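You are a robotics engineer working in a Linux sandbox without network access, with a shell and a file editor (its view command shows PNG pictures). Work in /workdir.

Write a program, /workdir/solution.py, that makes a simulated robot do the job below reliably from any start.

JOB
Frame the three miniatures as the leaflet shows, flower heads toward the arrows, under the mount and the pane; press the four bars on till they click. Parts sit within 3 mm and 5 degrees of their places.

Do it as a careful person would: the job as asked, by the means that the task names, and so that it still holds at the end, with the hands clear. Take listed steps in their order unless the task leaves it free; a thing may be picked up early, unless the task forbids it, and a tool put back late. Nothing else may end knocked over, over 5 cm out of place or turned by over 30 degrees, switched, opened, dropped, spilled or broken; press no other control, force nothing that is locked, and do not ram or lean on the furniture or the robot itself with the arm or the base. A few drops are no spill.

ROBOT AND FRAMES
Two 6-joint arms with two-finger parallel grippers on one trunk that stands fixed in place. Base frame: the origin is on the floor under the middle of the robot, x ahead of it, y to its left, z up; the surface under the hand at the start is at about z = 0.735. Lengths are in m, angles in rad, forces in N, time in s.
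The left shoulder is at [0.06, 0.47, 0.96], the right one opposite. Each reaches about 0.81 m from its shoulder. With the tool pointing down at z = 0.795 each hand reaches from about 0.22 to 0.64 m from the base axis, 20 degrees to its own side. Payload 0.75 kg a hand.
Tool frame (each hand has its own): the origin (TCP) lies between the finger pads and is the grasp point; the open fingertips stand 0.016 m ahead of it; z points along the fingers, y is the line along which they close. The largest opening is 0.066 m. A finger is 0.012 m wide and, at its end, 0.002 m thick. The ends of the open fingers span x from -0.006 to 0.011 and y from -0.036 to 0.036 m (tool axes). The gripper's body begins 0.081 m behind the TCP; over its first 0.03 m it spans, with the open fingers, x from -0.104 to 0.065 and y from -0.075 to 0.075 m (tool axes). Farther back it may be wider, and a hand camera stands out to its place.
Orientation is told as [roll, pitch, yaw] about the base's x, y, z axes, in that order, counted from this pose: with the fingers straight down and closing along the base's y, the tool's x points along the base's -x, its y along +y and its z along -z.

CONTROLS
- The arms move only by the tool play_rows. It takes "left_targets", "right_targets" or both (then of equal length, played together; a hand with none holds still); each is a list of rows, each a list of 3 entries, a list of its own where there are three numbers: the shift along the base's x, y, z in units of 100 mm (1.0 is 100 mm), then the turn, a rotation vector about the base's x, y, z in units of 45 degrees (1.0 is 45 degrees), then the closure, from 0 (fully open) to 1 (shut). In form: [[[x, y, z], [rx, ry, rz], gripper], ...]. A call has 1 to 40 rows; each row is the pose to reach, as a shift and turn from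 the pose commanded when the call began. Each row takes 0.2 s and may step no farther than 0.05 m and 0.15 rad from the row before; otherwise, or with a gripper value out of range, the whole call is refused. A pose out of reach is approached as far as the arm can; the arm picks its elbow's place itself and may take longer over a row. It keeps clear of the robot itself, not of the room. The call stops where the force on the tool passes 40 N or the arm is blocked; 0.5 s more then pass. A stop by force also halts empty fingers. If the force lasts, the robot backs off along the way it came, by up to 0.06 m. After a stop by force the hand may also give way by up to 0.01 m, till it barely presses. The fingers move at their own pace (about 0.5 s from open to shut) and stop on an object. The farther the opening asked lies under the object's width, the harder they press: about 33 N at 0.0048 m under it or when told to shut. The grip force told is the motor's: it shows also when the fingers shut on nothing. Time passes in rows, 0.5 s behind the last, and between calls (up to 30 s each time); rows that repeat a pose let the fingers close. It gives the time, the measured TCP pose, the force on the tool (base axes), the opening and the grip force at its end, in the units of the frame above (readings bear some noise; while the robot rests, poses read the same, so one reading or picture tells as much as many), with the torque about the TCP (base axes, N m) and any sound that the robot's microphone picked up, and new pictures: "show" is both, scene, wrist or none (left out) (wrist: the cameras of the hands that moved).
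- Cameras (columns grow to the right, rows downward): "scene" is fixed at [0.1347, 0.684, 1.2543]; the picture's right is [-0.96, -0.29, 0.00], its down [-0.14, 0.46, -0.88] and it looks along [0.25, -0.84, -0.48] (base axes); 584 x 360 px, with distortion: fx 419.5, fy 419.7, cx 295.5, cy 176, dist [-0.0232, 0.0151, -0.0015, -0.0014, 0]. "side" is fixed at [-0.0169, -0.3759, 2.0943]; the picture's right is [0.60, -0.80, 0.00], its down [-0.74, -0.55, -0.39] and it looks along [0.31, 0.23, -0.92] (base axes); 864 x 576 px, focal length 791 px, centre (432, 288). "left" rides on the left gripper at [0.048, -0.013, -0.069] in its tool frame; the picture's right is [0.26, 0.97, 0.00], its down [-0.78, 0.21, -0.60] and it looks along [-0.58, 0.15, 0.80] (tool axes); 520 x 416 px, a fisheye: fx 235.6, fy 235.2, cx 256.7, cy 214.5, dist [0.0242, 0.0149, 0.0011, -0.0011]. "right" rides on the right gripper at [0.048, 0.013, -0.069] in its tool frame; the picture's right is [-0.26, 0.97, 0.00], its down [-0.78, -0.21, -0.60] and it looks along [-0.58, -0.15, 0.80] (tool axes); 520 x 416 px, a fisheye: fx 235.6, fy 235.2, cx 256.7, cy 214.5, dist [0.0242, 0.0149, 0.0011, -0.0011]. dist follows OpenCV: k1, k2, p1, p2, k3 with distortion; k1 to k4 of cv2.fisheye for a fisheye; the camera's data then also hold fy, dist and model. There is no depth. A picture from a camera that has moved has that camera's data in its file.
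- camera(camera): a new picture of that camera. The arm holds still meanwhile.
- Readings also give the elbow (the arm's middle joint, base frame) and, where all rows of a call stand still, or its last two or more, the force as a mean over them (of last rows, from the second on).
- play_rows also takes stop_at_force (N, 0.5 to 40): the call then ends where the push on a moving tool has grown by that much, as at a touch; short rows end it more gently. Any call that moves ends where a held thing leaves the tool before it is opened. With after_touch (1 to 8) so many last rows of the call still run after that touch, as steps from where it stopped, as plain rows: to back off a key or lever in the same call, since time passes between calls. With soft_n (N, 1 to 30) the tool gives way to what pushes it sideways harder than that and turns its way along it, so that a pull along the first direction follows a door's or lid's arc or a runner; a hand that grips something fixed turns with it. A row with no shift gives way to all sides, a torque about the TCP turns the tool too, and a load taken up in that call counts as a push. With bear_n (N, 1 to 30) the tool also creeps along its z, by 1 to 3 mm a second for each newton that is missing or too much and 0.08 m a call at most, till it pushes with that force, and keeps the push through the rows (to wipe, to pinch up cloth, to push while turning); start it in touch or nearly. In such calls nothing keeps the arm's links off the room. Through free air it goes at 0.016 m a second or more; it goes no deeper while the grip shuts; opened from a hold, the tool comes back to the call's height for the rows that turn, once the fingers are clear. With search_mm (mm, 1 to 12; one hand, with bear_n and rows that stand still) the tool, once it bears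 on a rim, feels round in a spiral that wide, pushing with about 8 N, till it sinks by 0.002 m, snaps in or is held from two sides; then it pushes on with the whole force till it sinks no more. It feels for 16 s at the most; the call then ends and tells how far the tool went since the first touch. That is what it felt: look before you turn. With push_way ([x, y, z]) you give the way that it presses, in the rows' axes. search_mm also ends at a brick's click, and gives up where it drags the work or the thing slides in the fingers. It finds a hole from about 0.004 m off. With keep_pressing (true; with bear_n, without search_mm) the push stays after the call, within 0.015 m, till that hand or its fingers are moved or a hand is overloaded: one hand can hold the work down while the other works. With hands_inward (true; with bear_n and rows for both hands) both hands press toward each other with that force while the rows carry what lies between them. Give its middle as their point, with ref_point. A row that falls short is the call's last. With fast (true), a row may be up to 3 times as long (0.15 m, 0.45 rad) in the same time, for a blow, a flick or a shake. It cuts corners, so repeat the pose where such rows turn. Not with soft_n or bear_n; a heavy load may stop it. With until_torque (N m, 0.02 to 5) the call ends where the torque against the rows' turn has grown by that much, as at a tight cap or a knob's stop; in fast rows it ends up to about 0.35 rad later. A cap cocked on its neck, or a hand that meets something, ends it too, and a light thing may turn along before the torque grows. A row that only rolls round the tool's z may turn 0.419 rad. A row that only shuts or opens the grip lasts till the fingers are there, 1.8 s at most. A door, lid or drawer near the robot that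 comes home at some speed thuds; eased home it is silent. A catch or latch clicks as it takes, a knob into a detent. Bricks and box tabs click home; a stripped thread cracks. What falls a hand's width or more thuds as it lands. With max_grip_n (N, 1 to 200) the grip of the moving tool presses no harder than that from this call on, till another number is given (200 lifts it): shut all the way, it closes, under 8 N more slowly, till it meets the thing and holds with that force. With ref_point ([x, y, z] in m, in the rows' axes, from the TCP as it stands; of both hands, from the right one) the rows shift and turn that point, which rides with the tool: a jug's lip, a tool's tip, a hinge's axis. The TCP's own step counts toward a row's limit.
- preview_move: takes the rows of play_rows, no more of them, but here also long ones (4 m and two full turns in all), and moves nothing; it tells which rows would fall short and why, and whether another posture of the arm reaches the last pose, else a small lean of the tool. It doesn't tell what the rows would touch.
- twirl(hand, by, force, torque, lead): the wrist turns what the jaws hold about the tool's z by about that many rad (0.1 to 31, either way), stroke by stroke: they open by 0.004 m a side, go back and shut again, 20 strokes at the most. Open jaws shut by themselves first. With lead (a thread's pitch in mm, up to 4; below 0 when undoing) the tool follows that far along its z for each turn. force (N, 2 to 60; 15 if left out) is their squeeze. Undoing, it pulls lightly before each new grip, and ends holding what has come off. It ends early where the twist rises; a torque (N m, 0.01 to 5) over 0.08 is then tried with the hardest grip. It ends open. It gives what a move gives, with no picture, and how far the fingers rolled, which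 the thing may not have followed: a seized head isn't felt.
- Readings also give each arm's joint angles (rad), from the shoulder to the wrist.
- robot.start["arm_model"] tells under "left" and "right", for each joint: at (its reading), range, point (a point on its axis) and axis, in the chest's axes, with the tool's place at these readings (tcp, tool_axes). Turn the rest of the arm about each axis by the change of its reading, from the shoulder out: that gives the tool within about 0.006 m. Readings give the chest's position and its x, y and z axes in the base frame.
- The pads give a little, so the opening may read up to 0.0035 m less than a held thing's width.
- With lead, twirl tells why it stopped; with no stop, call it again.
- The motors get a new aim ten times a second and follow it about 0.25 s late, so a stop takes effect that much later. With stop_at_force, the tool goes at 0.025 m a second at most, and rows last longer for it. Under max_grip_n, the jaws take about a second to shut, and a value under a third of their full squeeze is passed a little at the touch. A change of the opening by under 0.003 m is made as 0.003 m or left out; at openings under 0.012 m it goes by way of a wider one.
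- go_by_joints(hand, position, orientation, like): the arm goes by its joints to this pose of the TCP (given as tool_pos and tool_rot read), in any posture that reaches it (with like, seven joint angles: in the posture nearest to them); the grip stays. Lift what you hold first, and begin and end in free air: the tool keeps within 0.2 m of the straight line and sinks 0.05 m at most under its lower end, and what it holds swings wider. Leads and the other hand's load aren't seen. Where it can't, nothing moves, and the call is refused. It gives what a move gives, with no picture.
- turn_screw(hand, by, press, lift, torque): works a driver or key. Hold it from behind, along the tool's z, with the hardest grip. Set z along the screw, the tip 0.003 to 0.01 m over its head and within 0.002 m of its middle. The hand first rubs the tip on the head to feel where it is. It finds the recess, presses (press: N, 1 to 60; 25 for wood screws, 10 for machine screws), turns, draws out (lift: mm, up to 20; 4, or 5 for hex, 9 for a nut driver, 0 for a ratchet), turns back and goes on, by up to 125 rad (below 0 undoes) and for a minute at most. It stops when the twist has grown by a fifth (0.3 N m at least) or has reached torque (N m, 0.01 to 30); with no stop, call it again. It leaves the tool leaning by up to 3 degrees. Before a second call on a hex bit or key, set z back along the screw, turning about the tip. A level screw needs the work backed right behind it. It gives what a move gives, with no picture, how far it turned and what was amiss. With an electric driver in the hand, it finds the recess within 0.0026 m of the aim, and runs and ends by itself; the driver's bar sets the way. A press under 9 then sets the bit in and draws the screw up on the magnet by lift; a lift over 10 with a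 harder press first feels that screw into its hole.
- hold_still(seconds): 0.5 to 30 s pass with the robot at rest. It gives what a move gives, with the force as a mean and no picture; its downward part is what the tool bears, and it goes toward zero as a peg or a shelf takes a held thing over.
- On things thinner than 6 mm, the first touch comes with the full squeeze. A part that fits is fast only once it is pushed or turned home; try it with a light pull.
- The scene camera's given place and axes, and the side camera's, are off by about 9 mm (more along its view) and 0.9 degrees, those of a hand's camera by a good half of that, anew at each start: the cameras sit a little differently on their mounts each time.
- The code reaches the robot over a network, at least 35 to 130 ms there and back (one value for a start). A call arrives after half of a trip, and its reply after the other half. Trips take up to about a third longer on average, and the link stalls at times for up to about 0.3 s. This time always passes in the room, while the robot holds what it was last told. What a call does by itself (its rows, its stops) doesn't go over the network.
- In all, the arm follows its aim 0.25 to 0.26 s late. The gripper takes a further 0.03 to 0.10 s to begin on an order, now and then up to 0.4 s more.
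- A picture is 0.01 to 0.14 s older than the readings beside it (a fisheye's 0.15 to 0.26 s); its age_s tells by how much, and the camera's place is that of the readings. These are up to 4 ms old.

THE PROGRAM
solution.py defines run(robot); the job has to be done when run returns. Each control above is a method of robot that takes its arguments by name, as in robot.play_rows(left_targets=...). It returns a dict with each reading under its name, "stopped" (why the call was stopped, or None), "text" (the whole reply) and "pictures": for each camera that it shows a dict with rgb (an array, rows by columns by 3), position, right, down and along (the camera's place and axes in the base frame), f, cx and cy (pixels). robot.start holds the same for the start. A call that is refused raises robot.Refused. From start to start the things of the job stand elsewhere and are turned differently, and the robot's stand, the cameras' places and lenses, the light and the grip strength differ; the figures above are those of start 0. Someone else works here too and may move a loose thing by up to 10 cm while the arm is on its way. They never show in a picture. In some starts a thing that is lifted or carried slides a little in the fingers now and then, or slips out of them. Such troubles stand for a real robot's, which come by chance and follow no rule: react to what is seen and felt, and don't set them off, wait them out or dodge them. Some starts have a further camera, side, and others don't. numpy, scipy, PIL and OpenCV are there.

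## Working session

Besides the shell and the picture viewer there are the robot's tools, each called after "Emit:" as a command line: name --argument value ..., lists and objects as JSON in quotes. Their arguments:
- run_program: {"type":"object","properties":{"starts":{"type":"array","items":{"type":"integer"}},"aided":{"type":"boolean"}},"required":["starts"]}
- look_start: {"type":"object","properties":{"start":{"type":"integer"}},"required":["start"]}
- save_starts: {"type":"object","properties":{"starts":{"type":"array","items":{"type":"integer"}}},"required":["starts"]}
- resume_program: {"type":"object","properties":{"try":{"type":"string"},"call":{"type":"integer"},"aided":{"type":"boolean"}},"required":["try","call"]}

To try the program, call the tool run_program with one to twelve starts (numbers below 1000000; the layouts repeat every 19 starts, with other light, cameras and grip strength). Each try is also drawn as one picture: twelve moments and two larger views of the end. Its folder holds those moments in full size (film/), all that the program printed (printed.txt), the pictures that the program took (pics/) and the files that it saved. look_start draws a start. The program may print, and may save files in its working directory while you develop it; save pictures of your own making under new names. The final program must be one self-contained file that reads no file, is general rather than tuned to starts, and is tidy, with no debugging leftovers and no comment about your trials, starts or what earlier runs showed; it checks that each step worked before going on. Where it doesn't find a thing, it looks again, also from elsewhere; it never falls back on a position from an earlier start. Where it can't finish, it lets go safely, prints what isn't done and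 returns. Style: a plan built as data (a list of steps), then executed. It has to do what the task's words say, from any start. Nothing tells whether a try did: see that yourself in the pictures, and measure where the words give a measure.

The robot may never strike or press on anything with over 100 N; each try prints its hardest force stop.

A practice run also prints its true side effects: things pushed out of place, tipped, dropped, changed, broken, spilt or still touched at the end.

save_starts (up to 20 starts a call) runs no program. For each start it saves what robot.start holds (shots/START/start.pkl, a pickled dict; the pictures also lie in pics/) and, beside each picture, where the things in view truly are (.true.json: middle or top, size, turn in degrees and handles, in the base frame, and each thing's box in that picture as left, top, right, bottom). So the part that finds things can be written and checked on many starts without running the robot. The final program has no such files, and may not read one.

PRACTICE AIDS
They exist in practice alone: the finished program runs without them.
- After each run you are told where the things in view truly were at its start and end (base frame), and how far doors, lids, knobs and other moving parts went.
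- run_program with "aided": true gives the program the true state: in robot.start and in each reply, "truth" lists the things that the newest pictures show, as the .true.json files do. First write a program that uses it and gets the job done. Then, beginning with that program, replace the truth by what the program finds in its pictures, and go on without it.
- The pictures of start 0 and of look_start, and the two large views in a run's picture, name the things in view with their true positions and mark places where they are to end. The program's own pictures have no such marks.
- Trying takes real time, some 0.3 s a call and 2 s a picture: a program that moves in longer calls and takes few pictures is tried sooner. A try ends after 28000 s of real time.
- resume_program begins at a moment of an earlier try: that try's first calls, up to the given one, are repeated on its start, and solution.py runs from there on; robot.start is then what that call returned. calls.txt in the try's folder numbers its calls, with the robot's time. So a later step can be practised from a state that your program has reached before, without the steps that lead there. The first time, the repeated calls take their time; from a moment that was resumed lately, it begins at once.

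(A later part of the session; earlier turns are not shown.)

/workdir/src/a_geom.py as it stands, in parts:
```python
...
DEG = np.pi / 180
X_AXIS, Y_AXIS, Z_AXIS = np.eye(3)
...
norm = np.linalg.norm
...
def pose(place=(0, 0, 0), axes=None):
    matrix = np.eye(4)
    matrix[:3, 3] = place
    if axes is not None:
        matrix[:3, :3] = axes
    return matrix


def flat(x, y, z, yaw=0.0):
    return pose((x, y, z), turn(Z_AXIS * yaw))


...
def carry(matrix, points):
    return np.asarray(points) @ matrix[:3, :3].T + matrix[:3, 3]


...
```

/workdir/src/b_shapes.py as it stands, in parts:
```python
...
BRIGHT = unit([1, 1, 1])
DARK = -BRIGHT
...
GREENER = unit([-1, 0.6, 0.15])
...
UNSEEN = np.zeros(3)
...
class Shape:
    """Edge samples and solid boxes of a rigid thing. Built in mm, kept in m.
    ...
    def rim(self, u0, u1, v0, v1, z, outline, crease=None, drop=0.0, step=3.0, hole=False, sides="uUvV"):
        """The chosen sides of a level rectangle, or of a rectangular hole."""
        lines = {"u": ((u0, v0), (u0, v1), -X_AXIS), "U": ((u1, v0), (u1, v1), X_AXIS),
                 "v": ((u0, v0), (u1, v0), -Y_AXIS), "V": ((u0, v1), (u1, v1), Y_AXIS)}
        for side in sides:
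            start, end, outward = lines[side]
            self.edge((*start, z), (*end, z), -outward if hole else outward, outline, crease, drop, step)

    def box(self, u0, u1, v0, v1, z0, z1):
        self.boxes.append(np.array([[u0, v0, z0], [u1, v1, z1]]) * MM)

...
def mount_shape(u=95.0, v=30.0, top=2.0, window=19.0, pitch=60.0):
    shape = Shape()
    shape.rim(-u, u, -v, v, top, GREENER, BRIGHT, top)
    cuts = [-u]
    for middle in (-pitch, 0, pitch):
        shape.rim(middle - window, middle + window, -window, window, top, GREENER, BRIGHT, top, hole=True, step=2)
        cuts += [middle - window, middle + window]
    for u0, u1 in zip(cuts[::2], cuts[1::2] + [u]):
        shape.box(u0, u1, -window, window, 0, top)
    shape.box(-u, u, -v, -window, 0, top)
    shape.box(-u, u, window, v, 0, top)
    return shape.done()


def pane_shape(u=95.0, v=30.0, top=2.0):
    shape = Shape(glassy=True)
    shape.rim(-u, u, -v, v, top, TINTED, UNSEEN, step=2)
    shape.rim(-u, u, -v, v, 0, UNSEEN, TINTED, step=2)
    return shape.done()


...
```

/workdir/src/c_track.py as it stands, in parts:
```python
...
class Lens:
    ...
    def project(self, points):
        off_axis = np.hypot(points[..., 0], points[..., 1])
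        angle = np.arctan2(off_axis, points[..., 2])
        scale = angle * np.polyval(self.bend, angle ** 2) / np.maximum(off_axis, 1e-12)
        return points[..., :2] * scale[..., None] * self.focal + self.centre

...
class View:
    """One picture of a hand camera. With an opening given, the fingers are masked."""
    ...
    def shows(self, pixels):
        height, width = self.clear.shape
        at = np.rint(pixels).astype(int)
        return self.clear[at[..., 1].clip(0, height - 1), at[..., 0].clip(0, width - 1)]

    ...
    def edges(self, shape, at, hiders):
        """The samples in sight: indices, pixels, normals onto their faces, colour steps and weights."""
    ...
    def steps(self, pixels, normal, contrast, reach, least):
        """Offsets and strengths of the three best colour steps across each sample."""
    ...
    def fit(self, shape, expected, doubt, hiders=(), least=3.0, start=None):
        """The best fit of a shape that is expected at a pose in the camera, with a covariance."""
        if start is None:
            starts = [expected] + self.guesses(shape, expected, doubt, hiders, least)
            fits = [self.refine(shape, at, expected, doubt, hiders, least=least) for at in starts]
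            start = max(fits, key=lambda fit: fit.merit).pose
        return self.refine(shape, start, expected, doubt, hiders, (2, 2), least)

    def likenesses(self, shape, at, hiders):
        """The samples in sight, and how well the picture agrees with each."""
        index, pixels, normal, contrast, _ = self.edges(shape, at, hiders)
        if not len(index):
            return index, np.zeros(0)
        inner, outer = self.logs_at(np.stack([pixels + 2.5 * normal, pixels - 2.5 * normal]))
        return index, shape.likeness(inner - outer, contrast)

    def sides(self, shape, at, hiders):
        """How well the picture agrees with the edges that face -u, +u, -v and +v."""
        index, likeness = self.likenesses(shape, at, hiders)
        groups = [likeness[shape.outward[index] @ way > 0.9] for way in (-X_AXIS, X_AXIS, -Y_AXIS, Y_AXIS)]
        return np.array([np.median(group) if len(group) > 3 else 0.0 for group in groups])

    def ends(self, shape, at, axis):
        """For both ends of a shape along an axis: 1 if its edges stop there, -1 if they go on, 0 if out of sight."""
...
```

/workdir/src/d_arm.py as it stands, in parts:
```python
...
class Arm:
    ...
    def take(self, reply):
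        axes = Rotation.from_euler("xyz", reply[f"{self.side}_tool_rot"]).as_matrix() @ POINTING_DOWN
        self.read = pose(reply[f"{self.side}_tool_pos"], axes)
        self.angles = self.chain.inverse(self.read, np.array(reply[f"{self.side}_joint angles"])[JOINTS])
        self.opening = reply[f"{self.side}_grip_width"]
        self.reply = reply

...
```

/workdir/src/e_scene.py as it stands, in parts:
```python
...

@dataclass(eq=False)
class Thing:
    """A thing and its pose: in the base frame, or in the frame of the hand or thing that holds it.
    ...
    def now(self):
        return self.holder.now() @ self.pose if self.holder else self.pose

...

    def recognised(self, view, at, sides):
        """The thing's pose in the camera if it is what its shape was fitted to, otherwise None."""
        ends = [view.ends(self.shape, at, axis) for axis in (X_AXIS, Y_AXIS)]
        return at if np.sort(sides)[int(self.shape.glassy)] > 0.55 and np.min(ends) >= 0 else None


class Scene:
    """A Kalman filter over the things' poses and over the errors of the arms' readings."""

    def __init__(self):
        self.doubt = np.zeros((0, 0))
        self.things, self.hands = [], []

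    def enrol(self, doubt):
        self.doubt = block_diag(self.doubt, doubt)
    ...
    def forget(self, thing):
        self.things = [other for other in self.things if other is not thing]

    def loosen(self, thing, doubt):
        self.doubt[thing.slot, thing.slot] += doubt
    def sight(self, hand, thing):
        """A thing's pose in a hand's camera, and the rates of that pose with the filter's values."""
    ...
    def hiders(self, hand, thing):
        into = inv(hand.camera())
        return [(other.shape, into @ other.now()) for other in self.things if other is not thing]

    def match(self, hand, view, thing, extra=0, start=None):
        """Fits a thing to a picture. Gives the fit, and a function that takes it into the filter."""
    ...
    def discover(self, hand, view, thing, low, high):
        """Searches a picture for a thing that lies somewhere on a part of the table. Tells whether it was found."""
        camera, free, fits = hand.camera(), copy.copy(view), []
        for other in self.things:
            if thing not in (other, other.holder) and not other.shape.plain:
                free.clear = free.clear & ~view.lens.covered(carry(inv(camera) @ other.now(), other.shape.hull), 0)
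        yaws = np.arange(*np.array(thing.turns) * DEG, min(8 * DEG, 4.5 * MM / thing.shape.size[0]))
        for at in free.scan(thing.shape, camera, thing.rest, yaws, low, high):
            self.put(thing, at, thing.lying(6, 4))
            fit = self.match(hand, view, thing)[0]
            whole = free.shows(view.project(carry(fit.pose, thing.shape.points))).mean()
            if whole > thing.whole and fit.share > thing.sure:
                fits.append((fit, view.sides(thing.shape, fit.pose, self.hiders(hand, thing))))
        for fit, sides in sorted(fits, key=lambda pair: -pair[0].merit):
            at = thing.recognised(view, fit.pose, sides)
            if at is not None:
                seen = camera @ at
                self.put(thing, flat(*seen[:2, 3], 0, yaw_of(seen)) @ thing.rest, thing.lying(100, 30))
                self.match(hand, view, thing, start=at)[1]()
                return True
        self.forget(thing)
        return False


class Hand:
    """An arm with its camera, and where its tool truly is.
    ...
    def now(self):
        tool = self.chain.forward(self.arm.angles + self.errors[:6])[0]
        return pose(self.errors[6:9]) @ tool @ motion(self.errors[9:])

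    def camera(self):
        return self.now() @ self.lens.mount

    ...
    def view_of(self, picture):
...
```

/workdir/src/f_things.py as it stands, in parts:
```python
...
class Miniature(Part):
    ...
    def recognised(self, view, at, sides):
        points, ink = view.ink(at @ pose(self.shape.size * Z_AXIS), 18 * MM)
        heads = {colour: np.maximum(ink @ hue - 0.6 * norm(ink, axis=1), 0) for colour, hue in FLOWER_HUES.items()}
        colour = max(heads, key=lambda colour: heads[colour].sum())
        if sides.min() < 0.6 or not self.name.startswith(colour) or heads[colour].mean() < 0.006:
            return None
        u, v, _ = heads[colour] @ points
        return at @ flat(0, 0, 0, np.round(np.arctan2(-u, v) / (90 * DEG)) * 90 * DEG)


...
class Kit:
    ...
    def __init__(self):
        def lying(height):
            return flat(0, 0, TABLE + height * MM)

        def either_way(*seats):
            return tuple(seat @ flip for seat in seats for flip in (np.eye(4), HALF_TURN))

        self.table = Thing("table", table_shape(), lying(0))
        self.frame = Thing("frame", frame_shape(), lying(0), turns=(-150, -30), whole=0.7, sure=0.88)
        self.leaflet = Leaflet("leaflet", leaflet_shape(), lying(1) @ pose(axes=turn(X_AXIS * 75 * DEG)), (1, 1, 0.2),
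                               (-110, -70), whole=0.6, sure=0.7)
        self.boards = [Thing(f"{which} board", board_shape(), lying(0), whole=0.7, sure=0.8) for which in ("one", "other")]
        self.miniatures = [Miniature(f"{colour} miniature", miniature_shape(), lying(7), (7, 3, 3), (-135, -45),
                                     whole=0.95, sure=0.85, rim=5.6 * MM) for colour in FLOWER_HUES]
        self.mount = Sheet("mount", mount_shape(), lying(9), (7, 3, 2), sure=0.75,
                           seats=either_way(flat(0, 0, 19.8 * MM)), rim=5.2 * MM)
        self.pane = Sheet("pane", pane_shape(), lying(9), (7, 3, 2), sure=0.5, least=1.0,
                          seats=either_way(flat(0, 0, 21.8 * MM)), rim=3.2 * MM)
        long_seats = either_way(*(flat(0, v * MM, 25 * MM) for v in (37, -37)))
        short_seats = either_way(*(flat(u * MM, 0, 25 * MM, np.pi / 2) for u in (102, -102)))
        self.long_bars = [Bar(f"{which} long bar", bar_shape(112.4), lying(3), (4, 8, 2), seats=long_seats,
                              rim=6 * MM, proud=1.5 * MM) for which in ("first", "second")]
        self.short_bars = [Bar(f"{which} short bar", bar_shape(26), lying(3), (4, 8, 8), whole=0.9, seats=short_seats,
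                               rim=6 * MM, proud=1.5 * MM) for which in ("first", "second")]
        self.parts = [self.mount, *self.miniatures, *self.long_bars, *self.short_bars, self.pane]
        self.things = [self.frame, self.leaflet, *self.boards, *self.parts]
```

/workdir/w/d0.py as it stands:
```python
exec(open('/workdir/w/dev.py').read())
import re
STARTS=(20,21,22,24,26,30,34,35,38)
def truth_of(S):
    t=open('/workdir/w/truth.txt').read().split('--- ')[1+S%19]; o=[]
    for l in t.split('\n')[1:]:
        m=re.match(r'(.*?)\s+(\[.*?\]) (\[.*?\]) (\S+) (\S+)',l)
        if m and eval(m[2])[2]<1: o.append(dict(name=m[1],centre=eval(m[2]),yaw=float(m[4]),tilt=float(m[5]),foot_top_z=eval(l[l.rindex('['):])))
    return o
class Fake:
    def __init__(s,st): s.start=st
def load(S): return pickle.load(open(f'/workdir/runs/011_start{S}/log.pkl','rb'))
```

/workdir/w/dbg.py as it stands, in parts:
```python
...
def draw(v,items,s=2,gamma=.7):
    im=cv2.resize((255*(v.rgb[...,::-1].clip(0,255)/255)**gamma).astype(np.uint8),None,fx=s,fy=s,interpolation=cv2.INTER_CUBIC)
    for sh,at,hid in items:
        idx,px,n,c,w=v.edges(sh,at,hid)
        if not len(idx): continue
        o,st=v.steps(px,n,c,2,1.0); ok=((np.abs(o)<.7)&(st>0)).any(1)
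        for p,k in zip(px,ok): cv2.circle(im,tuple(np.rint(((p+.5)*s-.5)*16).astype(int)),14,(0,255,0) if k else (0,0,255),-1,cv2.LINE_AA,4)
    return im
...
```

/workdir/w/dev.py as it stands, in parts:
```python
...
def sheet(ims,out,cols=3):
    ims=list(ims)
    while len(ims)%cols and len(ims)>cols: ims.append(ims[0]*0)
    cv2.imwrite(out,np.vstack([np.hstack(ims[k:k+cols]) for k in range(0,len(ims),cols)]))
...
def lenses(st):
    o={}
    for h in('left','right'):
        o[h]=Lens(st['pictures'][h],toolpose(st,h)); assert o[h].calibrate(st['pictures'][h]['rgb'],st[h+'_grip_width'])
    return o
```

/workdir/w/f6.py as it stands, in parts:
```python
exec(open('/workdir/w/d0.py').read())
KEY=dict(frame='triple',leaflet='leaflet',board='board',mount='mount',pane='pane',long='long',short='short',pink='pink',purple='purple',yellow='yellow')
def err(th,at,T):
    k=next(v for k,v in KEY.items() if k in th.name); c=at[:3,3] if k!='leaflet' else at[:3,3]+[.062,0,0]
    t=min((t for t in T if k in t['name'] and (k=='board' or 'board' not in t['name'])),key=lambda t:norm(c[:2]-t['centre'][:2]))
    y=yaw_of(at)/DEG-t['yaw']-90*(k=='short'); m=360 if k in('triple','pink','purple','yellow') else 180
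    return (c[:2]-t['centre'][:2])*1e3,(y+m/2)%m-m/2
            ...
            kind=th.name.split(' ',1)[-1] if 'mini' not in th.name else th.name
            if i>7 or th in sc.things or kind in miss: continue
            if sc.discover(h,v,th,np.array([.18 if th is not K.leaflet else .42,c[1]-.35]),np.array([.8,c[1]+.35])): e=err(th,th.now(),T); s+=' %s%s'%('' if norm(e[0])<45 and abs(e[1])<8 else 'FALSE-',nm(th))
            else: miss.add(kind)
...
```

```bash
cd /workdir; cat > w/f8.py <<'E'
exec(open('/workdir/w/d0.py').read())
R=pickle.load(open('/tmp/r1.pkl','rb'))+pickle.load(open('/tmp/r2.pkl','rb')); K=Kit()
V={}
for S in STARTS:
    st,log=load(S); L=lenses(st)
    for i in range(8): V[S,i]=View(L[log[i][0]],log[i][2]['rgb'],.066)
for k,th in dict(frame=K.frame,board=K.boards[0],mount=K.mount,long=K.long_bars[0],short=K.short_bars[0],leaflet=K.leaflet).items():
    r=[x for x in R if x['name'].startswith(k) and x['whole']>th.whole and x['share']>th.sure]
    for x in r:
        v=V[x['S'],x['i']]; x['sides']=v.sides(th.shape,x['pose'],()); x['ends']=[v.ends(th.shape,x['pose'],a) for a in(X_AXIS,Y_AXIS)]; x['ok']=th.recognised(v,x['pose'],x['sides']) is not None
        idx,px,n,c,w=v.edges(th.shape,x['pose'],()); o,stg=v.steps(px,n,c,2,3); g=((abs(o)<1)&(stg>0)).any(1)
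        x['found4']=np.array([g[th.shape.outward[idx]@a>.9].sum() for a in(-X_AXIS,X_AXIS,-Y_AXIS,Y_AXIS)]); x['like']=np.median(v.likenesses(th.shape,x['pose'],())[1])
    tr=[x for x in r if x['d']<(15 if k not in('frame','leaflet','board') else 30) and abs(x['yaw'])<6]; fa=[x for x in r if x['d']>35 or abs(x['yaw'])>20]
    best={}
    for x in tr:
        key=(x['S'],x['i'],tuple(np.round(x['at'][:2,3]/.05)))
        if key not in best or x['share']>best[key]['share']: best[key]=x
    tr=list(best.values()); print(k,len(tr),'ok',sum(x['ok'] for x in tr),'false',len(fa),'ok',sum(x['ok'] for x in fa))
    f=lambda x:print('    ',x['S'],x['i'],'d%d y%d sh%.2f e%.2f l%.2f'%(x['d'],x['yaw'],x['share'],x['err'],x['like']),x['sides'],x['found4'],np.ravel(x['ends']))
    for x in [x for x in tr if not x['ok']][:4]: f(x)
    print('   false:')
    for x in [x for x in fa if x['ok'] or k in('board','frame','mount')][:5]: f(x)
E
python3 w/f8.py 2>&1
```

```text
frame 29 ok 14 false 0 ok 0
     20 0 d6 y-1 sh0.95 e0.26 l0.77 [0.26 0.76 0.85 0.87] [ 74  81 128  77] [1 1 1 1]
     21 4 d11 y0 sh0.98 e0.25 l0.82 [0.49 0.67 0.85 0.93] [ 96  80 168 135] [1 1 1 1]
     22 4 d5 y2 sh0.93 e0.25 l0.85 [0.43 0.47 0.88 0.93] [ 89  91 173 125] [1 1 1 1]
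     24 4 d5 y-2 sh0.99 e0.23 l0.88 [0.35 0.67 0.9  0.93] [ 55  96 162 122] [1 1 1 1]
   false:
board 37 ok 14 false 10 ok 0
     20 4 d7 y-1 sh0.85 e0.16 l0.90 [0.   0.9  0.89 1.  ] [ 0 39 42  3] [-1  1  1  0]
     20 0 d11 y-2 sh1.00 e0.12 l0.90 [0.91 0.9  0.   0.85] [28  5  0 23] [0 1 1 1]
     21 3 d6 y0 sh1.00 e0.09 l0.91 [0.   0.88 0.91 0.92] [ 0 30 46 13] [1 0 0 0]
     22 4 d14 y2 sh1.00 e0.10 l0.92 [0.92 0.   0.   0.83] [32  0  0  5] [0 1 1 0]
   false:
     20 4 d14 y88 sh0.90 e0.10 l0.89 [ 0.89 -0.01  0.9   0.  ] [41  0 39  0] [1 0 1 1]
     20 4 d10 y88 sh0.89 e0.12 l0.90 [0.9  0.01 0.9  0.  ] [41  0 39  0] [1 0 1 1]
     20 4 d15 y88 sh0.81 e0.10 l0.85 [0.82 0.   0.9  0.  ] [19  0 39  0] [1 0 1 1]
     21 3 d25 y-89 sh0.89 e0.09 l0.90 [-0.01  0.91  0.    0.88] [ 0 41  0 30] [ 0  0 -1  0]
     21 3 d25 y-89 sh0.89 e0.08 l0.90 [-0.01  0.91  0.    0.88] [ 0 41  0 30] [ 0  0 -1  0]
mount 21 ok 0 false 1 ok 0
     20 4 d5 y-2 sh0.93 e0.28 l0.87 [0.84 0.   0.   0.88] [ 67   0   0 107] [1 1 1 1]
     20 3 d7 y-1 sh0.86 e0.29 l0.85 [0.22 0.83 0.   0.87] [20 73  0 80] [1 1 1 1]
     20 1 d6 y0 sh0.86 e0.34 l0.81 [ 0.84  0.   -0.47  0.89] [ 72   0  36 112] [1 1 1 1]
     21 4 d5 y0 sh0.96 e0.28 l0.88 [0.87 0.   0.   0.89] [64  0  0 82] [1 0 1 1]
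   false:
     22 5 d65 y0 sh0.81 e0.39 l0.90 [0.91 0.   0.   0.9 ] [48  0  0 77] [ 1 -1  1  1]
long 49 ok 41 false 128 ok 3
     20 4 d5 y1 sh0.79 e0.40 l0.95 [0.46 0.   0.98 0.76] [  7   0 136 143] [1 0 1 1]
     20 4 d7 y-1 sh0.69 e0.47 l0.89 [0.95 0.17 0.95 0.38] [ 19   0 140 105] [1 1 1 1]
     20 6 d2 y1 sh0.77 e0.28 l0.95 [0.   0.98 0.96 0.81] [  0  14 135 144] [0 1 1 1]
     22 7 d7 y0 sh0.73 e0.34 l0.97 [ 0.   -0.16  0.99  0.62] [  0   0 147 146] [0 1 1 1]
   false:
     21 0 d631 y4 sh0.64 e0.32 l0.71 [ 0.49 -0.01  0.74  0.48] [  7   0 139  50] [1 1 1 1]
     24 3 d587 y-3 sh0.61 e0.39 l0.72 [ 0.06 -0.02  0.74  0.56] [  0   0 144  42] [1 1 1 1]
     24 3 d587 y-3 sh0.61 e0.39 l0.72 [ 0.06 -0.02  0.74  0.56] [  0   0 144  42] [1 1 1 1]
short 45 ok 40 false 133 ok 2
     21 7 d5 y0 sh0.65 e0.21 l0.89 [0.03 0.11 0.29 0.97] [ 0  0 42 46] [1 1 1 1]
     24 4 d7 y0 sh0.74 e0.25 l0.95 [0.09 0.74 0.98 0.62] [ 0 17 50 48] [0 1 1 1]
     24 6 d9 y-2 sh0.80 e0.44 l0.83 [-0.12 -0.03  0.91  0.3 ] [ 0  0 66 42] [ 1 -1  1  1]
     26 3 d14 y5 sh0.77 e0.31 l0.98 [0.99 0.   1.   0.81] [15  0 37 48] [1 0 1 1]
   false:
     21 0 d237 y-8 sh0.63 e0.28 l0.70 [-0.    0.01  0.73  0.65] [ 0  1 44 24] [1 1 1 1]
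     21 0 d237 y-8 sh0.63 e0.28 l0.70 [-0.    0.01  0.73  0.65] [ 0  1 44 24] [1 1 1 1]
leaflet 30 ok 19 false 14 ok 6
     20 5 d6 y0 sh0.89 e0.15 l0.99 [0.99 1.   0.96 1.  ] [34 20 70 20] [1 1 0 0]
     21 5 d7 y0 sh0.89 e0.12 l0.96 [1.   1.   0.95 0.  ] [14 25 70  0] [1 1 0 0]
     21 6 d6 y0 sh0.85 e0.21 l1.00 [1.   1.   0.94 1.  ] [12 37 61 11] [ 0  1  0 -1]
     21 6 d13 y0 sh0.73 e0.13 l0.91 [-0.97 -0.31  0.93  1.  ] [ 0 25 59 11] [0 1 0 1]
   false:
     21 4 d48 y0 sh0.73 e0.34 l0.72 [0.69 0.26 0.71 1.  ] [ 5 17 68 22] [ 0 -1  0  1]
     21 4 d49 y0 sh0.74 e0.34 l0.73 [0.71 0.25 0.73 1.  ] [ 5 20 70 20] [ 0 -1  0  1]
     22 4 d138 y-19 sh0.77 e0.45 l0.92 [0.29 0.96 0.84 1.  ] [ 5 21 76 27] [0 1 0 1]
     26 4 d93 y-16 sh0.75 e0.36 l1.00 [1.   0.84 1.   1.  ] [10 22 38 29] [0 1 0 1]
     26 4 d40 y-6 sh0.74 e0.49 l1.00 [1.   1.   0.76 1.  ] [12 37 31 26] [ 0  1  0 -1]
```

```bash
cd /workdir; python3 - <<'E'
s=open('src/c_track.py').read()
s=s.replace('''        """How well the picture agrees with the edges that face -u, +u, -v and +v."""''','''        """How well the picture agrees with the edges that face -u, +u, -v and +v, and with all of them."""''').replace("for group in groups])","for group in groups + [likeness]])")
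open('src/c_track.py','w').write(s)
s=open('src/e_scene.py').read()
a=s.index('    def recognised'); b=s.index('class Scene')
s=s[:a]+'''    def recognised(self, view, fit, sides):
        """The thing's pose in the camera if it is what its shape was fitted to, otherwise None."""
        ends = [view.ends(self.shape, fit.pose, axis) for axis in (X_AXIS, Y_AXIS)]
        alike = (sides[:4] > 0.55).sum() >= 3 if self.shape.plain or self.shape.glassy else sides[4] > 0.72
        return fit.pose if alike and np.min(ends) >= 0 else None


'''+s[b:]
s=s.replace("thing.recognised(view, fit.pose, sides)","thing.recognised(view, fit, sides)")
open('src/e_scene.py','w').write(s)
s=open('src/f_things.py').read()
a=s.index('    def recognised(self, view, at, sides):\n        index'); b=s.index('@dataclass(eq=False)\nclass Part')
s=s[:a]+'''    def recognised(self, view, fit, sides):
        index, likeness = view.likenesses(self.shape, fit.pose, ())
        drawn = self.shape.outline @ DARK > 0
        found = (likeness[drawn[index]] > 0.7).sum() / drawn.sum()
        return fit.pose if fit.error < 0.3 and sides[2] > 0.85 and found > 0.7 else None


'''+s[b:]
s=s.replace('''    def recognised(self, view, at, sides):
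        points, ink = view.ink(at @ pose''','''    def recognised(self, view, fit, sides):
        points, ink = view.ink(fit.pose @ pose''').replace("return at @ flat(0, 0, 0, np.round","return fit.pose @ flat(0, 0, 0, np.round")
s=s.replace('''    def recognised(self, view, at, sides):
        flanked = sides[2:].min() > 0.45 and sides[2:].max() > 0.7
        return at if flanked and min(view.ends(self.shape, at, X_AXIS)) > 0 else None''','''    def recognised(self, view, fit, sides):
        flanked = sides[2:4].min() > 0.25 and sides[2:4].max() > 0.85 and sides[4] > 0.78
        return fit.pose if flanked and min(view.ends(self.shape, fit.pose, X_AXIS)) > 0 else None''')
s=s.replace("(-110, -70), whole=0.6","(-105, -75), whole=0.6")
open('src/f_things.py','w').write(s)
s=open('src/b_shapes.py').read()
s=s.replace('''    shape.rim(-u, u, -v, v, top, GREENER, BRIGHT, top)
    cuts = [-u]
    for middle in (-pitch, 0, pitch):
        shape.rim(middle - window, middle + window, -window, window, top, GREENER, BRIGHT, top, hole=True, step=2)
        cuts += [middle - window, middle + window]
''','''    for z, *contrasts in ((top, GREENER, UNSEEN), (0, UNSEEN, GREENER)):
        shape.rim(-u, u, -v, v, z, *contrasts)
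        for middle in (-pitch, 0, pitch):
            shape.rim(middle - window, middle + window, -window, window, z, *contrasts, hole=True, step=2)
    cuts = [-u] + [middle + side * window for middle in (-pitch, 0, pitch) for side in (-1, 1)]
''')
open('src/b_shapes.py','w').write(s)
s=open('w/f6.py').read()
s=s.replace("if i>7 or th in","if i>7 or (th is not K.frame and K.frame not in sc.things) or th in").replace(".18 if th is not K.leaflet else .42",".18 if th is not K.leaflet else K.frame.now()[0,3]")
open('w/f6.py','w').write(s)
E
export OMP_NUM_THREADS=1 OPENBLAS_NUM_THREADS=1; time (python3 w/f6.py 20 21 22 24 26 > /tmp/o1 2>&1 &  python3 w/f6.py 30 34 35 38 >/tmp/o2 2>&1; wait); cat /tmp/o1 /tmp/o2 | cut -c1-420
```

```text
== 20 |4 frame leafl pink yello flong fshort sshort |0 purpl |3 oboard mount |1 slong pane |2 |5 !pane:0.54 |7 oboard |6 |8 |9   52s             
== 21 |4 frame pink purpl yello fshort sshort |0 oboard mount |3 |1 leafl pane |2 |5 |7 oboard flong slong |6 |8 |9   59s             
== 22 |4 frame purpl yello fshort |0 oboard mount pink pane |3 |1 |2 |5 oboard flong sshort |7 !mount:0.45 slong |6 |8 |9   60s  NO-leafl           
== 24 |4 frame oboard pink yello |0 oboard purpl |3 |1 leafl mount pane |2 |5 flong |7 slong |6 fshort |8 |9   59s            NO-sshort 
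== 26 |4 |0 frame pink yello fshort sshort |3 oboard mount purpl pane |1 !mount:0.51 flong |2 |5 slong |7 oboard |6 |8 |9   50s  NO-leafl       flong(-39,-0,0.6 z6)    
== 30 |4 frame purpl FALSE-yello fshort |0 oboard pink pane |3 |1 mount |2 |5 flong |7 !mount:0.44 oboard slong sshort |6 |8 |9   66s  NO-leafl      yello(345,-348,161.0 z5)  slong(6,-5,-0.3 z4)   
== 34 |4 |0 frame oboard pink purpl yello flong fshort |3 mount |1 leafl pane |2 |5 sshort |7 oboard slong |6 |8 !sshort:0.51 |9   57s             
== 35 |4 frame |0 oboard pink pane |3 purpl |1 mount yello |2 |5 !mount:0.52 fshort sshort |7 flong |6 oboard slong |8 |9   70s  NO-leafl           
== 38 |4 frame pink purpl yello fshort |0 oboard pane |3 |1 leafl |2 |5 flong slong |7 |6 sshort |8 |9   67s    NO-oboard NO-mount        
real	4m42.366s
user	8m55.310s
sys	0m1.484s
```

```bash
cd /workdir; cat > /tmp/v.py <<'E'
exec(open('/workdir/w/f6.py').read().split('for S in [int')[0])
_m=Scene.match; ON=[0]; ims=[]
def m(self,hand,view,th,*a,**k):
    fit,acc=_m(self,hand,view,th,*a,**k)
    if ON[0] and 'start' not in k:
        e=err(th,hand.camera()@fit.pose,T)
        if norm(e[0])<40 and abs(e[1])<10:
            sd=view.sides(th.shape,fit.pose,self.hiders(hand,th)); CAND.append((fit.merit,'   cand %s %.1f share %.2f err %.2f whole %.2f %s'%(e[0].round(),e[1],fit.share,fit.error,view.shows(view.project(carry(fit.pose,th.shape.points))).mean(),sd),fit.pose))
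    return fit,acc
Scene.match=m
for S,name,views in((22,'leaflet',(4,5)),(30,'leaflet',(4,5)),(35,'leaflet',(4,5)),(38,'mount',(0,3))):
    st,log=load(S); T=truth_of(S); sc=Scene(); H={s:Hand(Fake(st),sc,s) for s in('left','right')}; K=Kit(); L={t.name:t for t in K.things}
    for i in views:
        side,rep,pic=log[i]; h=H[side]; h.arm.take(rep); v=h.view_of(pic); c=h.camera()[:3,3]; ON[0]=0; CAND=[]
        if K.frame in sc.things: sc.match(h,v,K.frame)[1]()
        else: sc.discover(h,v,K.frame,np.array([.18,c[1]-.35]),np.array([.8,c[1]+.35]))
        ON[0]=1; ok=sc.discover(h,v,L[name],np.array([K.frame.pose[0,3] if name=='leaflet' else .18,c[1]-.35]),np.array([.8,c[1]+.35])); print(S,name,i,ok); sc.forget(L[name])
        CAND.sort(key=lambda c:-c[0])
        for c in CAND[:2]: print(c[1])
        ims.append(cv2.resize(draw(v,[(L[name].shape,c[2]) for c in CAND[:1]],2),None,fx=.5,fy=.5,interpolation=cv2.INTER_AREA)[:330])
sheet(ims,'w/a.png',3)
E
export OMP_NUM_THREADS=1 OPENBLAS_NUM_THREADS=1; python3 /tmp/v.py | cut -c1-170
```

```text
22 leaflet 4 False
   cand [ 4. 17.] 1.7 share 0.96 err 0.35 whole 0.86 [1.   0.99 0.8  1.   0.99]
   cand [ 4. 17.] 1.9 share 0.96 err 0.34 whole 0.86 [1.   0.99 0.8  1.   0.99]
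22 leaflet 5 False
30 leaflet 4 False
   cand [-6.  9.] 0.5 share 0.89 err 0.22 whole 0.84 [1.   0.99 0.58 1.   0.99]
   cand [9. 9.] -3.8 share 0.78 err 0.43 whole 0.85 [1.   0.99 0.71 1.   0.99]
30 leaflet 5 False
35 leaflet 4 False
   cand [ 5. 22.] -1.8 share 0.77 err 0.42 whole 0.83 [1.   1.   0.84 1.   1.  ]
   cand [ 6. 22.] -2.3 share 0.77 err 0.42 whole 0.83 [1.   1.   0.85 1.   1.  ]
35 leaflet 5 False
   cand [-10.  14.] 0.7 share 0.86 err 0.14 whole 0.75 [1.   1.   0.76 1.   1.  ]
   cand [-11.  14.] 1.2 share 0.86 err 0.17 whole 0.75 [1.   1.   0.76 1.   1.  ]
38 mount 0 False
   cand [-17.  -1.] 3.6 share 0.72 err 0.37 whole 0.89 [0.82 0.88 0.81 0.9  0.85]
   cand [-21.  -2.] 0.8 share 0.70 err 0.40 whole 0.91 [0.81 0.85 0.73 0.82 0.79]
38 mount 3 False
   cand [-1. -7.] 1.7 share 0.62 err 0.50 whole 0.47 [0.57 0.85 0.81 0.6  0.75]
   cand [  6. -21.] 2.1 share 0.46 err 0.37 whole 0.50 [0.08 0.67 0.8  0.22 0.59]
```

View /workdir/w/a.png

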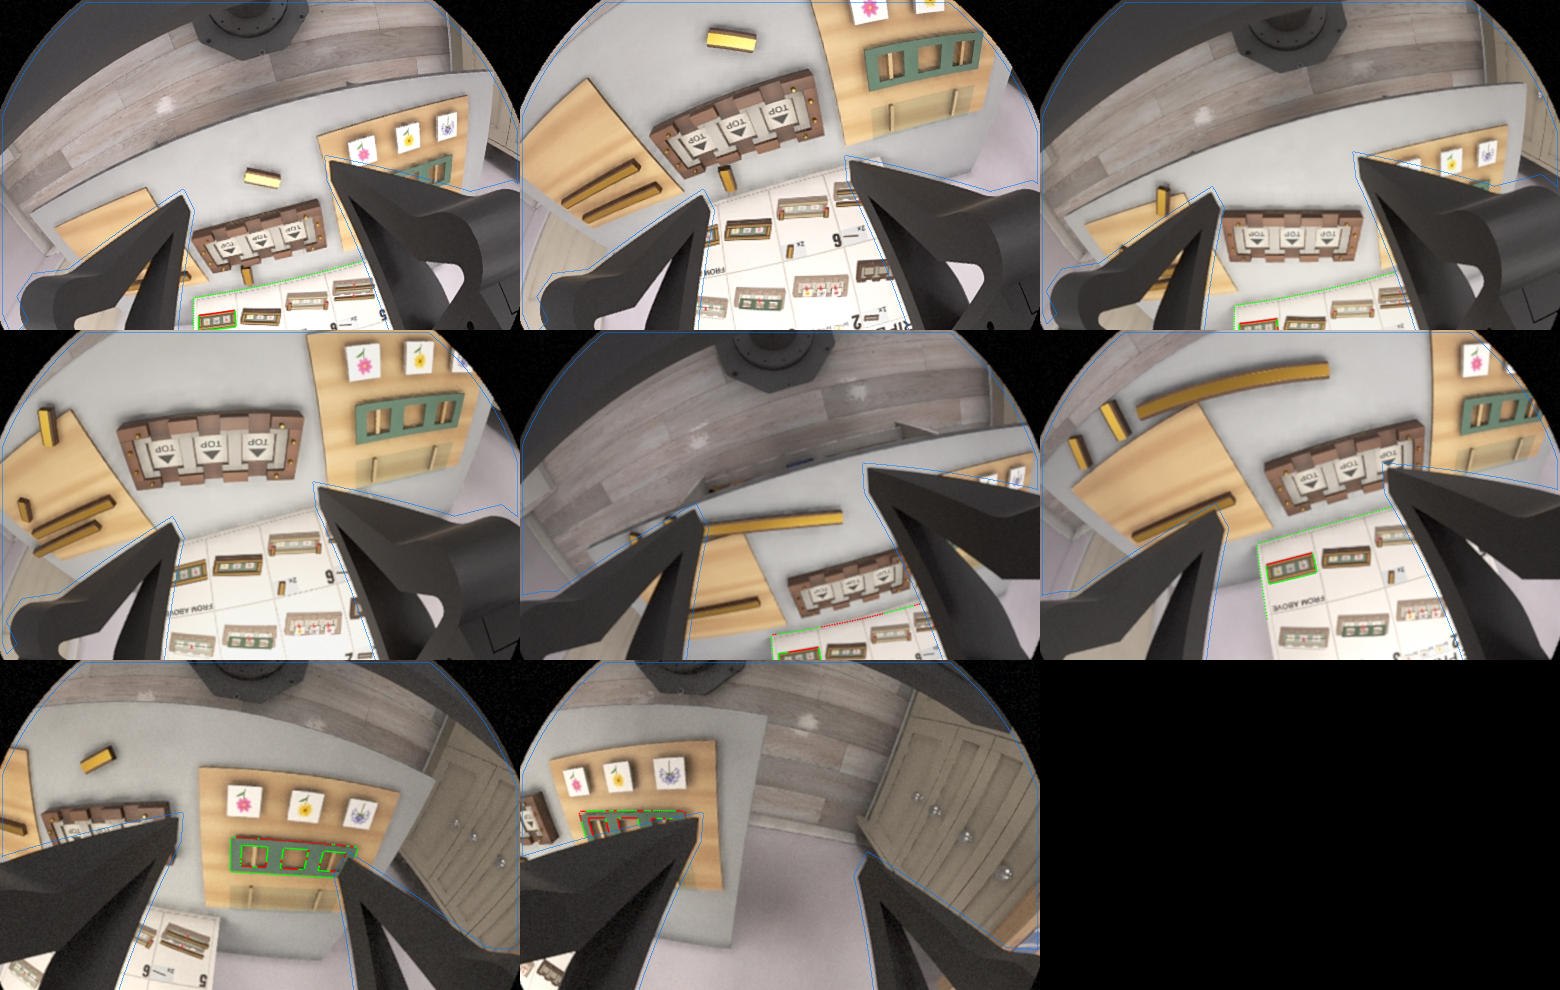

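```bash
cd /workdir; python3 - <<'E'
s=open('src/b_shapes.py').read()
s=s.replace('''    for z, *contrasts in ((top, GREENER, UNSEEN), (0, UNSEEN, GREENER)):
        shape.rim(-u, u, -v, v, z, *contrasts)
        for middle in (-pitch, 0, pitch):
            shape.rim(middle - window, middle + window, -window, window, z, *contrasts, hole=True, step=2)
''','''    shape.rim(-u, u, -v, v, top, GREENER, BRIGHT, top)
    for middle in (-pitch, 0, pitch):
        shape.rim(middle - window, middle + window, -window, window, top, GREENER, BRIGHT, top, hole=True, step=2)
''')
s=s.replace('''    shape = Shape(glassy=True)
''','''    shape = Shape(glassy=True)
    shape.box(-u, u, -v, v, 0, top)
''')
open('src/b_shapes.py','w').write(s)
s=open('src/e_scene.py').read()
s=s.replace("for other in self.things if other is not thing]\n\n    def match","for other in self.things if other is not thing and not other.shape.glassy]\n\n    def match")
open('src/e_scene.py','w').write(s)
E
grep -n "hiders(self" -A3 src/e_scene.py; grep -E "tip z|CART|BEAR|== " runs/008*/printed.txt | cut -c1-200 | head -40; cat > /tmp/v.py <<'E'
exec(open('/workdir/w/f6.py').read().split('for S in [int')[0])
for S in (20,24,34,38):
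    st,log=load(S); T=truth_of(S); sc=Scene(); H={s:Hand(Fake(st),sc,s) for s in('left','right')}; K=Kit(); Lf=K.leaflet; Lf.recognised=lambda v,f,s:f.pose
    for i in (4,5,7,8,9):
        side,rep,pic=log[i]; h=H[side]; h.arm.take(rep); v=h.view_of(pic); c=h.camera()[:3,3]
        for th in list(sc.things):
            f,a=sc.match(h,v,th)
            if f.share>.6:a()
        if K.frame not in sc.things: sc.discover(h,v,K.frame,np.array([.18,c[1]-.35]),np.array([.8,c[1]+.35]))
        if i==5: sc.discover(h,v,Lf,np.array([K.frame.pose[0,3],c[1]-.35]),np.array([.8,c[1]+.35]))
        if i>7:
            at=sc.sight(h,Lf)[0]; idx,px,n,c,w=v.edges(Lf.shape,at,()); o,s=v.steps(px,n,c,4,3); mm=o[:,0]*norm(carry(at,Lf.shape.points[idx]),axis=1)/235*1e3; dr=c[:,0]<0
            print(S,i,[[round(float(np.median(mm[(Lf.shape.outward[idx]@a>.9)&(dr==d)])),1) if ((Lf.shape.outward[idx]@a>.9)&(dr==d)).any() else None for a in(-X_AXIS,X_AXIS,-Y_AXIS,Y_AXIS)] for d in(0,1)],Lf.pose[2,3],np.arcsin(Lf.pose[2,1])/DEG)
E
python3 /tmp/v.py
```

```text
79:    def hiders(self, hand, thing):
80-        into = inv(hand.camera())
81-        return [(other.shape, into @ other.now()) for other in self.things if other is not thing and not other.shape.glassy]
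82-
== pick long2 right cost 0.8 grip [-46.5   0.   19. ] lean 10 on frame
== lay long2 right cost 0.8 grip [-46.5   0.   19. ] lean 10 on frame
CART 4 [-0.6  0.5 -1. ] [ 0.2 -0.   0.2] | [] [-13.5, -13.4, 15.3]
CART 7 [-0.2  1.  -1.5] [ 0.3 -0.   0.2] | [] [-8.6, -9.7, 18.0]
CART 10 [ 0.5  1.8 -2.3] [ 0.5 -0.2  0.2] | [] [-6.6, -7.8, 20.4]
CART 13 [ 1.   2.1 -2.9] [ 0.6 -0.2  0.2] | [] [-14.3, -13.9, 21.8]
CART 16 [ 1.5  2.7 -6.5] [ 0.6 -0.4  0.2] | [] [-9.8, -10.5, 18.8]
== release long2 right cost 0.8 grip [-46.5   0.   19. ] lean 10 on frame
== pick long1 right cost 0.1 grip [ 5.2  0.  19. ] lean 5 on frame
== lay long1 right cost 0.1 grip [ 5.2  0.  19. ] lean 5 on frame
== release long1 right cost 0.1 grip [ 5.2  0.  19. ] lean 5 on frame
tip z [  0.1 -36.9  38.6]
CART 4 [-0.5  0.4 -0.4] [ 0.3 -0.1 -0. ] | [] [-1.6, -1.0, 11.3]
CART 7 [-0.3  0.6 -0.5] [ 0.3 -0.1 -0. ] | [] [-2.5, -4.6, 13.3]
CART 10 [ 0.3  1.5 -1.3] [ 0.6 -0.3 -0.1] | ['heard: snap'] [-0.2, -0.8, 14.0]
CART 13 [ 0.5  1.5 -1.6] [ 0.7 -0.4 -0.1] | [] [-2.5, -5.3, 20.7]
CART 16 [ 1.   1.9 -1.5] [ 0.8 -0.5 -0.1] | [] [-0.1, -0.8, 22.4]
tip z [ -0.2 -36.7  37.4]
== pick short2 right cost 0.0 grip [ 3.8  0.  19. ] lean 0 on frame
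== lay short2 right cost 0.0 grip [ 3.8  0.  19. ] lean 0 on frame
== release short2 right cost 0.0 grip [ 3.8  0.  19. ] lean 0 on frame
tip z [103.   -0.8  41.2]
CART 4 [ 0.8  1.2 -2.7] [ 0.2 -0.2 -0. ] | [] [-2.6, -2.3, 6.7]
CART 7 [ 1.   1.4 -2.8] [ 0.3 -0.3 -0.1] | [] [-5.1, -5.5, 11.2]
CART 10 [ 1.5  2.  -2.8] [ 0.4 -0.5 -0.1] | [] [-1.7, -2.5, 15.7]
CART 13 [ 2.   2.5 -2.8] [ 0.5 -0.7 -0.1] | [] [-1.5, -2.9, 18.7]
CART 16 [ 2.4  2.8 -3.1] [ 0.7 -0.8 -0.1] | [] [-6.7, -7.2, 22.8]
tip z [101.9   0.2  38.5]
== pick short1 left cost 5.6 grip [-16.3   0.   16.8] lean 35 on frame
20 8 [[-0.0, -0.1, 0.1, None], [-0.2, -0.1, -1.7, 0.3]] 0.7361798873369265 75.51942690996421
20 9 [[None, -0.2, 0.4, None], [-0.4, -0.1, -1.7, 0.4]] 0.7364154604284313 75.57097734394675
24 8 [[-0.0, -0.1, 0.2, None], [-0.4, -0.3, -2.0, 0.5]] 0.7358658371984541 75.3040162987427
24 9 [[None, -0.0, 0.2, None], [-1.0, -0.2, -2.0, 0.4]] 0.7357800672690793 75.47716432391228
34 8 [[-0.2, -0.1, -0.0, None], [-0.3, -0.2, -1.9, 0.4]] 0.7359243934277486 75.64279845286507
34 9 [[None, -0.1, 0.1, None], [-1.5, 0.0, -1.8, 0.1]] 0.7359904335933519 75.92368655603997
38 8 [[-8.8, -3.3, -2.9, None], [5.2, 0.6, -1.3, 0.6]] 0.736 75.0
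38 9 [[-2.0, -5.0, -0.3, None], [-0.6, -2.3, -0.5, -1.3]] 0.736 75.0
```

```bash
cd /workdir; grep -n -i -A14 "def drag" w/x5.py w/x6.py | cut -c1-260 | head -30; grep -h -i "reach" runs/0*/printed.txt | cut -c1-330 | sort | uniq | head -8; grep -i -A12 "^DRAG" runs/009*/printed.txt | cut -c1-150 | head -12; python3 - <<'E'
import pickle
st,log=pickle.load(open('/workdir/runs/011_start20/log.pkl','rb')); print(log[0][1]['text'][:200]); print([k for k in log[0][1]])
E
```

```text
   >> left hand out of reach, approached as far as the arm can: row 1 (row 1: the arm would meet the robot's body; short by 0.01 m and 0.0 rad)
   >> left hand out of reach, approached as far as the arm can: row 1 (row 1: the arm would meet the robot's body; short by 0.027 m and 0.017 rad)
   >> left hand out of reach, approached as far as the arm can: row 1 (row 1: the arm would meet the robot's body; short by 0.028 m and 0.017 rad)
   >> left hand out of reach, approached as far as the arm can: row 1 (row 1: the arm would meet the robot's body; short by 0.029 m and 0.017 rad)
   >> left hand out of reach, approached as far as the arm can: row 1 (row 1: the arm would meet the robot's body; short by 0.03 m and 0.0 rad)
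   >> left hand out of reach, approached as far as the arm can: row 1 (row 1: the arm would meet the robot's body; short by 0.03 m and 0.017 rad)
   >> left hand out of reach, approached as far as the arm can: row 1 (row 1: the arm would meet the robot's body; short by 0.031 m and 0.035 rad)
   >> left hand out of reach, approached as far as the arm can: row 1 (row 1: the arm would meet the robot's body; short by 0.032 m and 0.017 rad)
t: 8.6
left_tool_pos: [0.3012, 0.0823, 0.9784]
left_tool_rot: [-0.002, -0.016, 0.0]
left_contact_force: [0.2, 1.3, -1.0]
left_wrist_torque: [0.26, 0.14, -0.02]
left_grip_width: 0.066
left_finger_force
['stopped', 'text', 't', 'left_tool_pos', 'left_tool_rot', 'left_contact_force', 'left_wrist_torque', 'left_grip_width', 'left_finger_force', 'left_joint angles', 'left_elbow', 'right_tool_pos', 'right_tool_rot', 'right_contact_force', 'right_wrist_torque', 'right_grip_width', 'right_finger_force', 'right_joint angles', 'right_elbow', "left joints allow a turn about the tool's z of", 'chest position', 'chest axes', 'truth']
```

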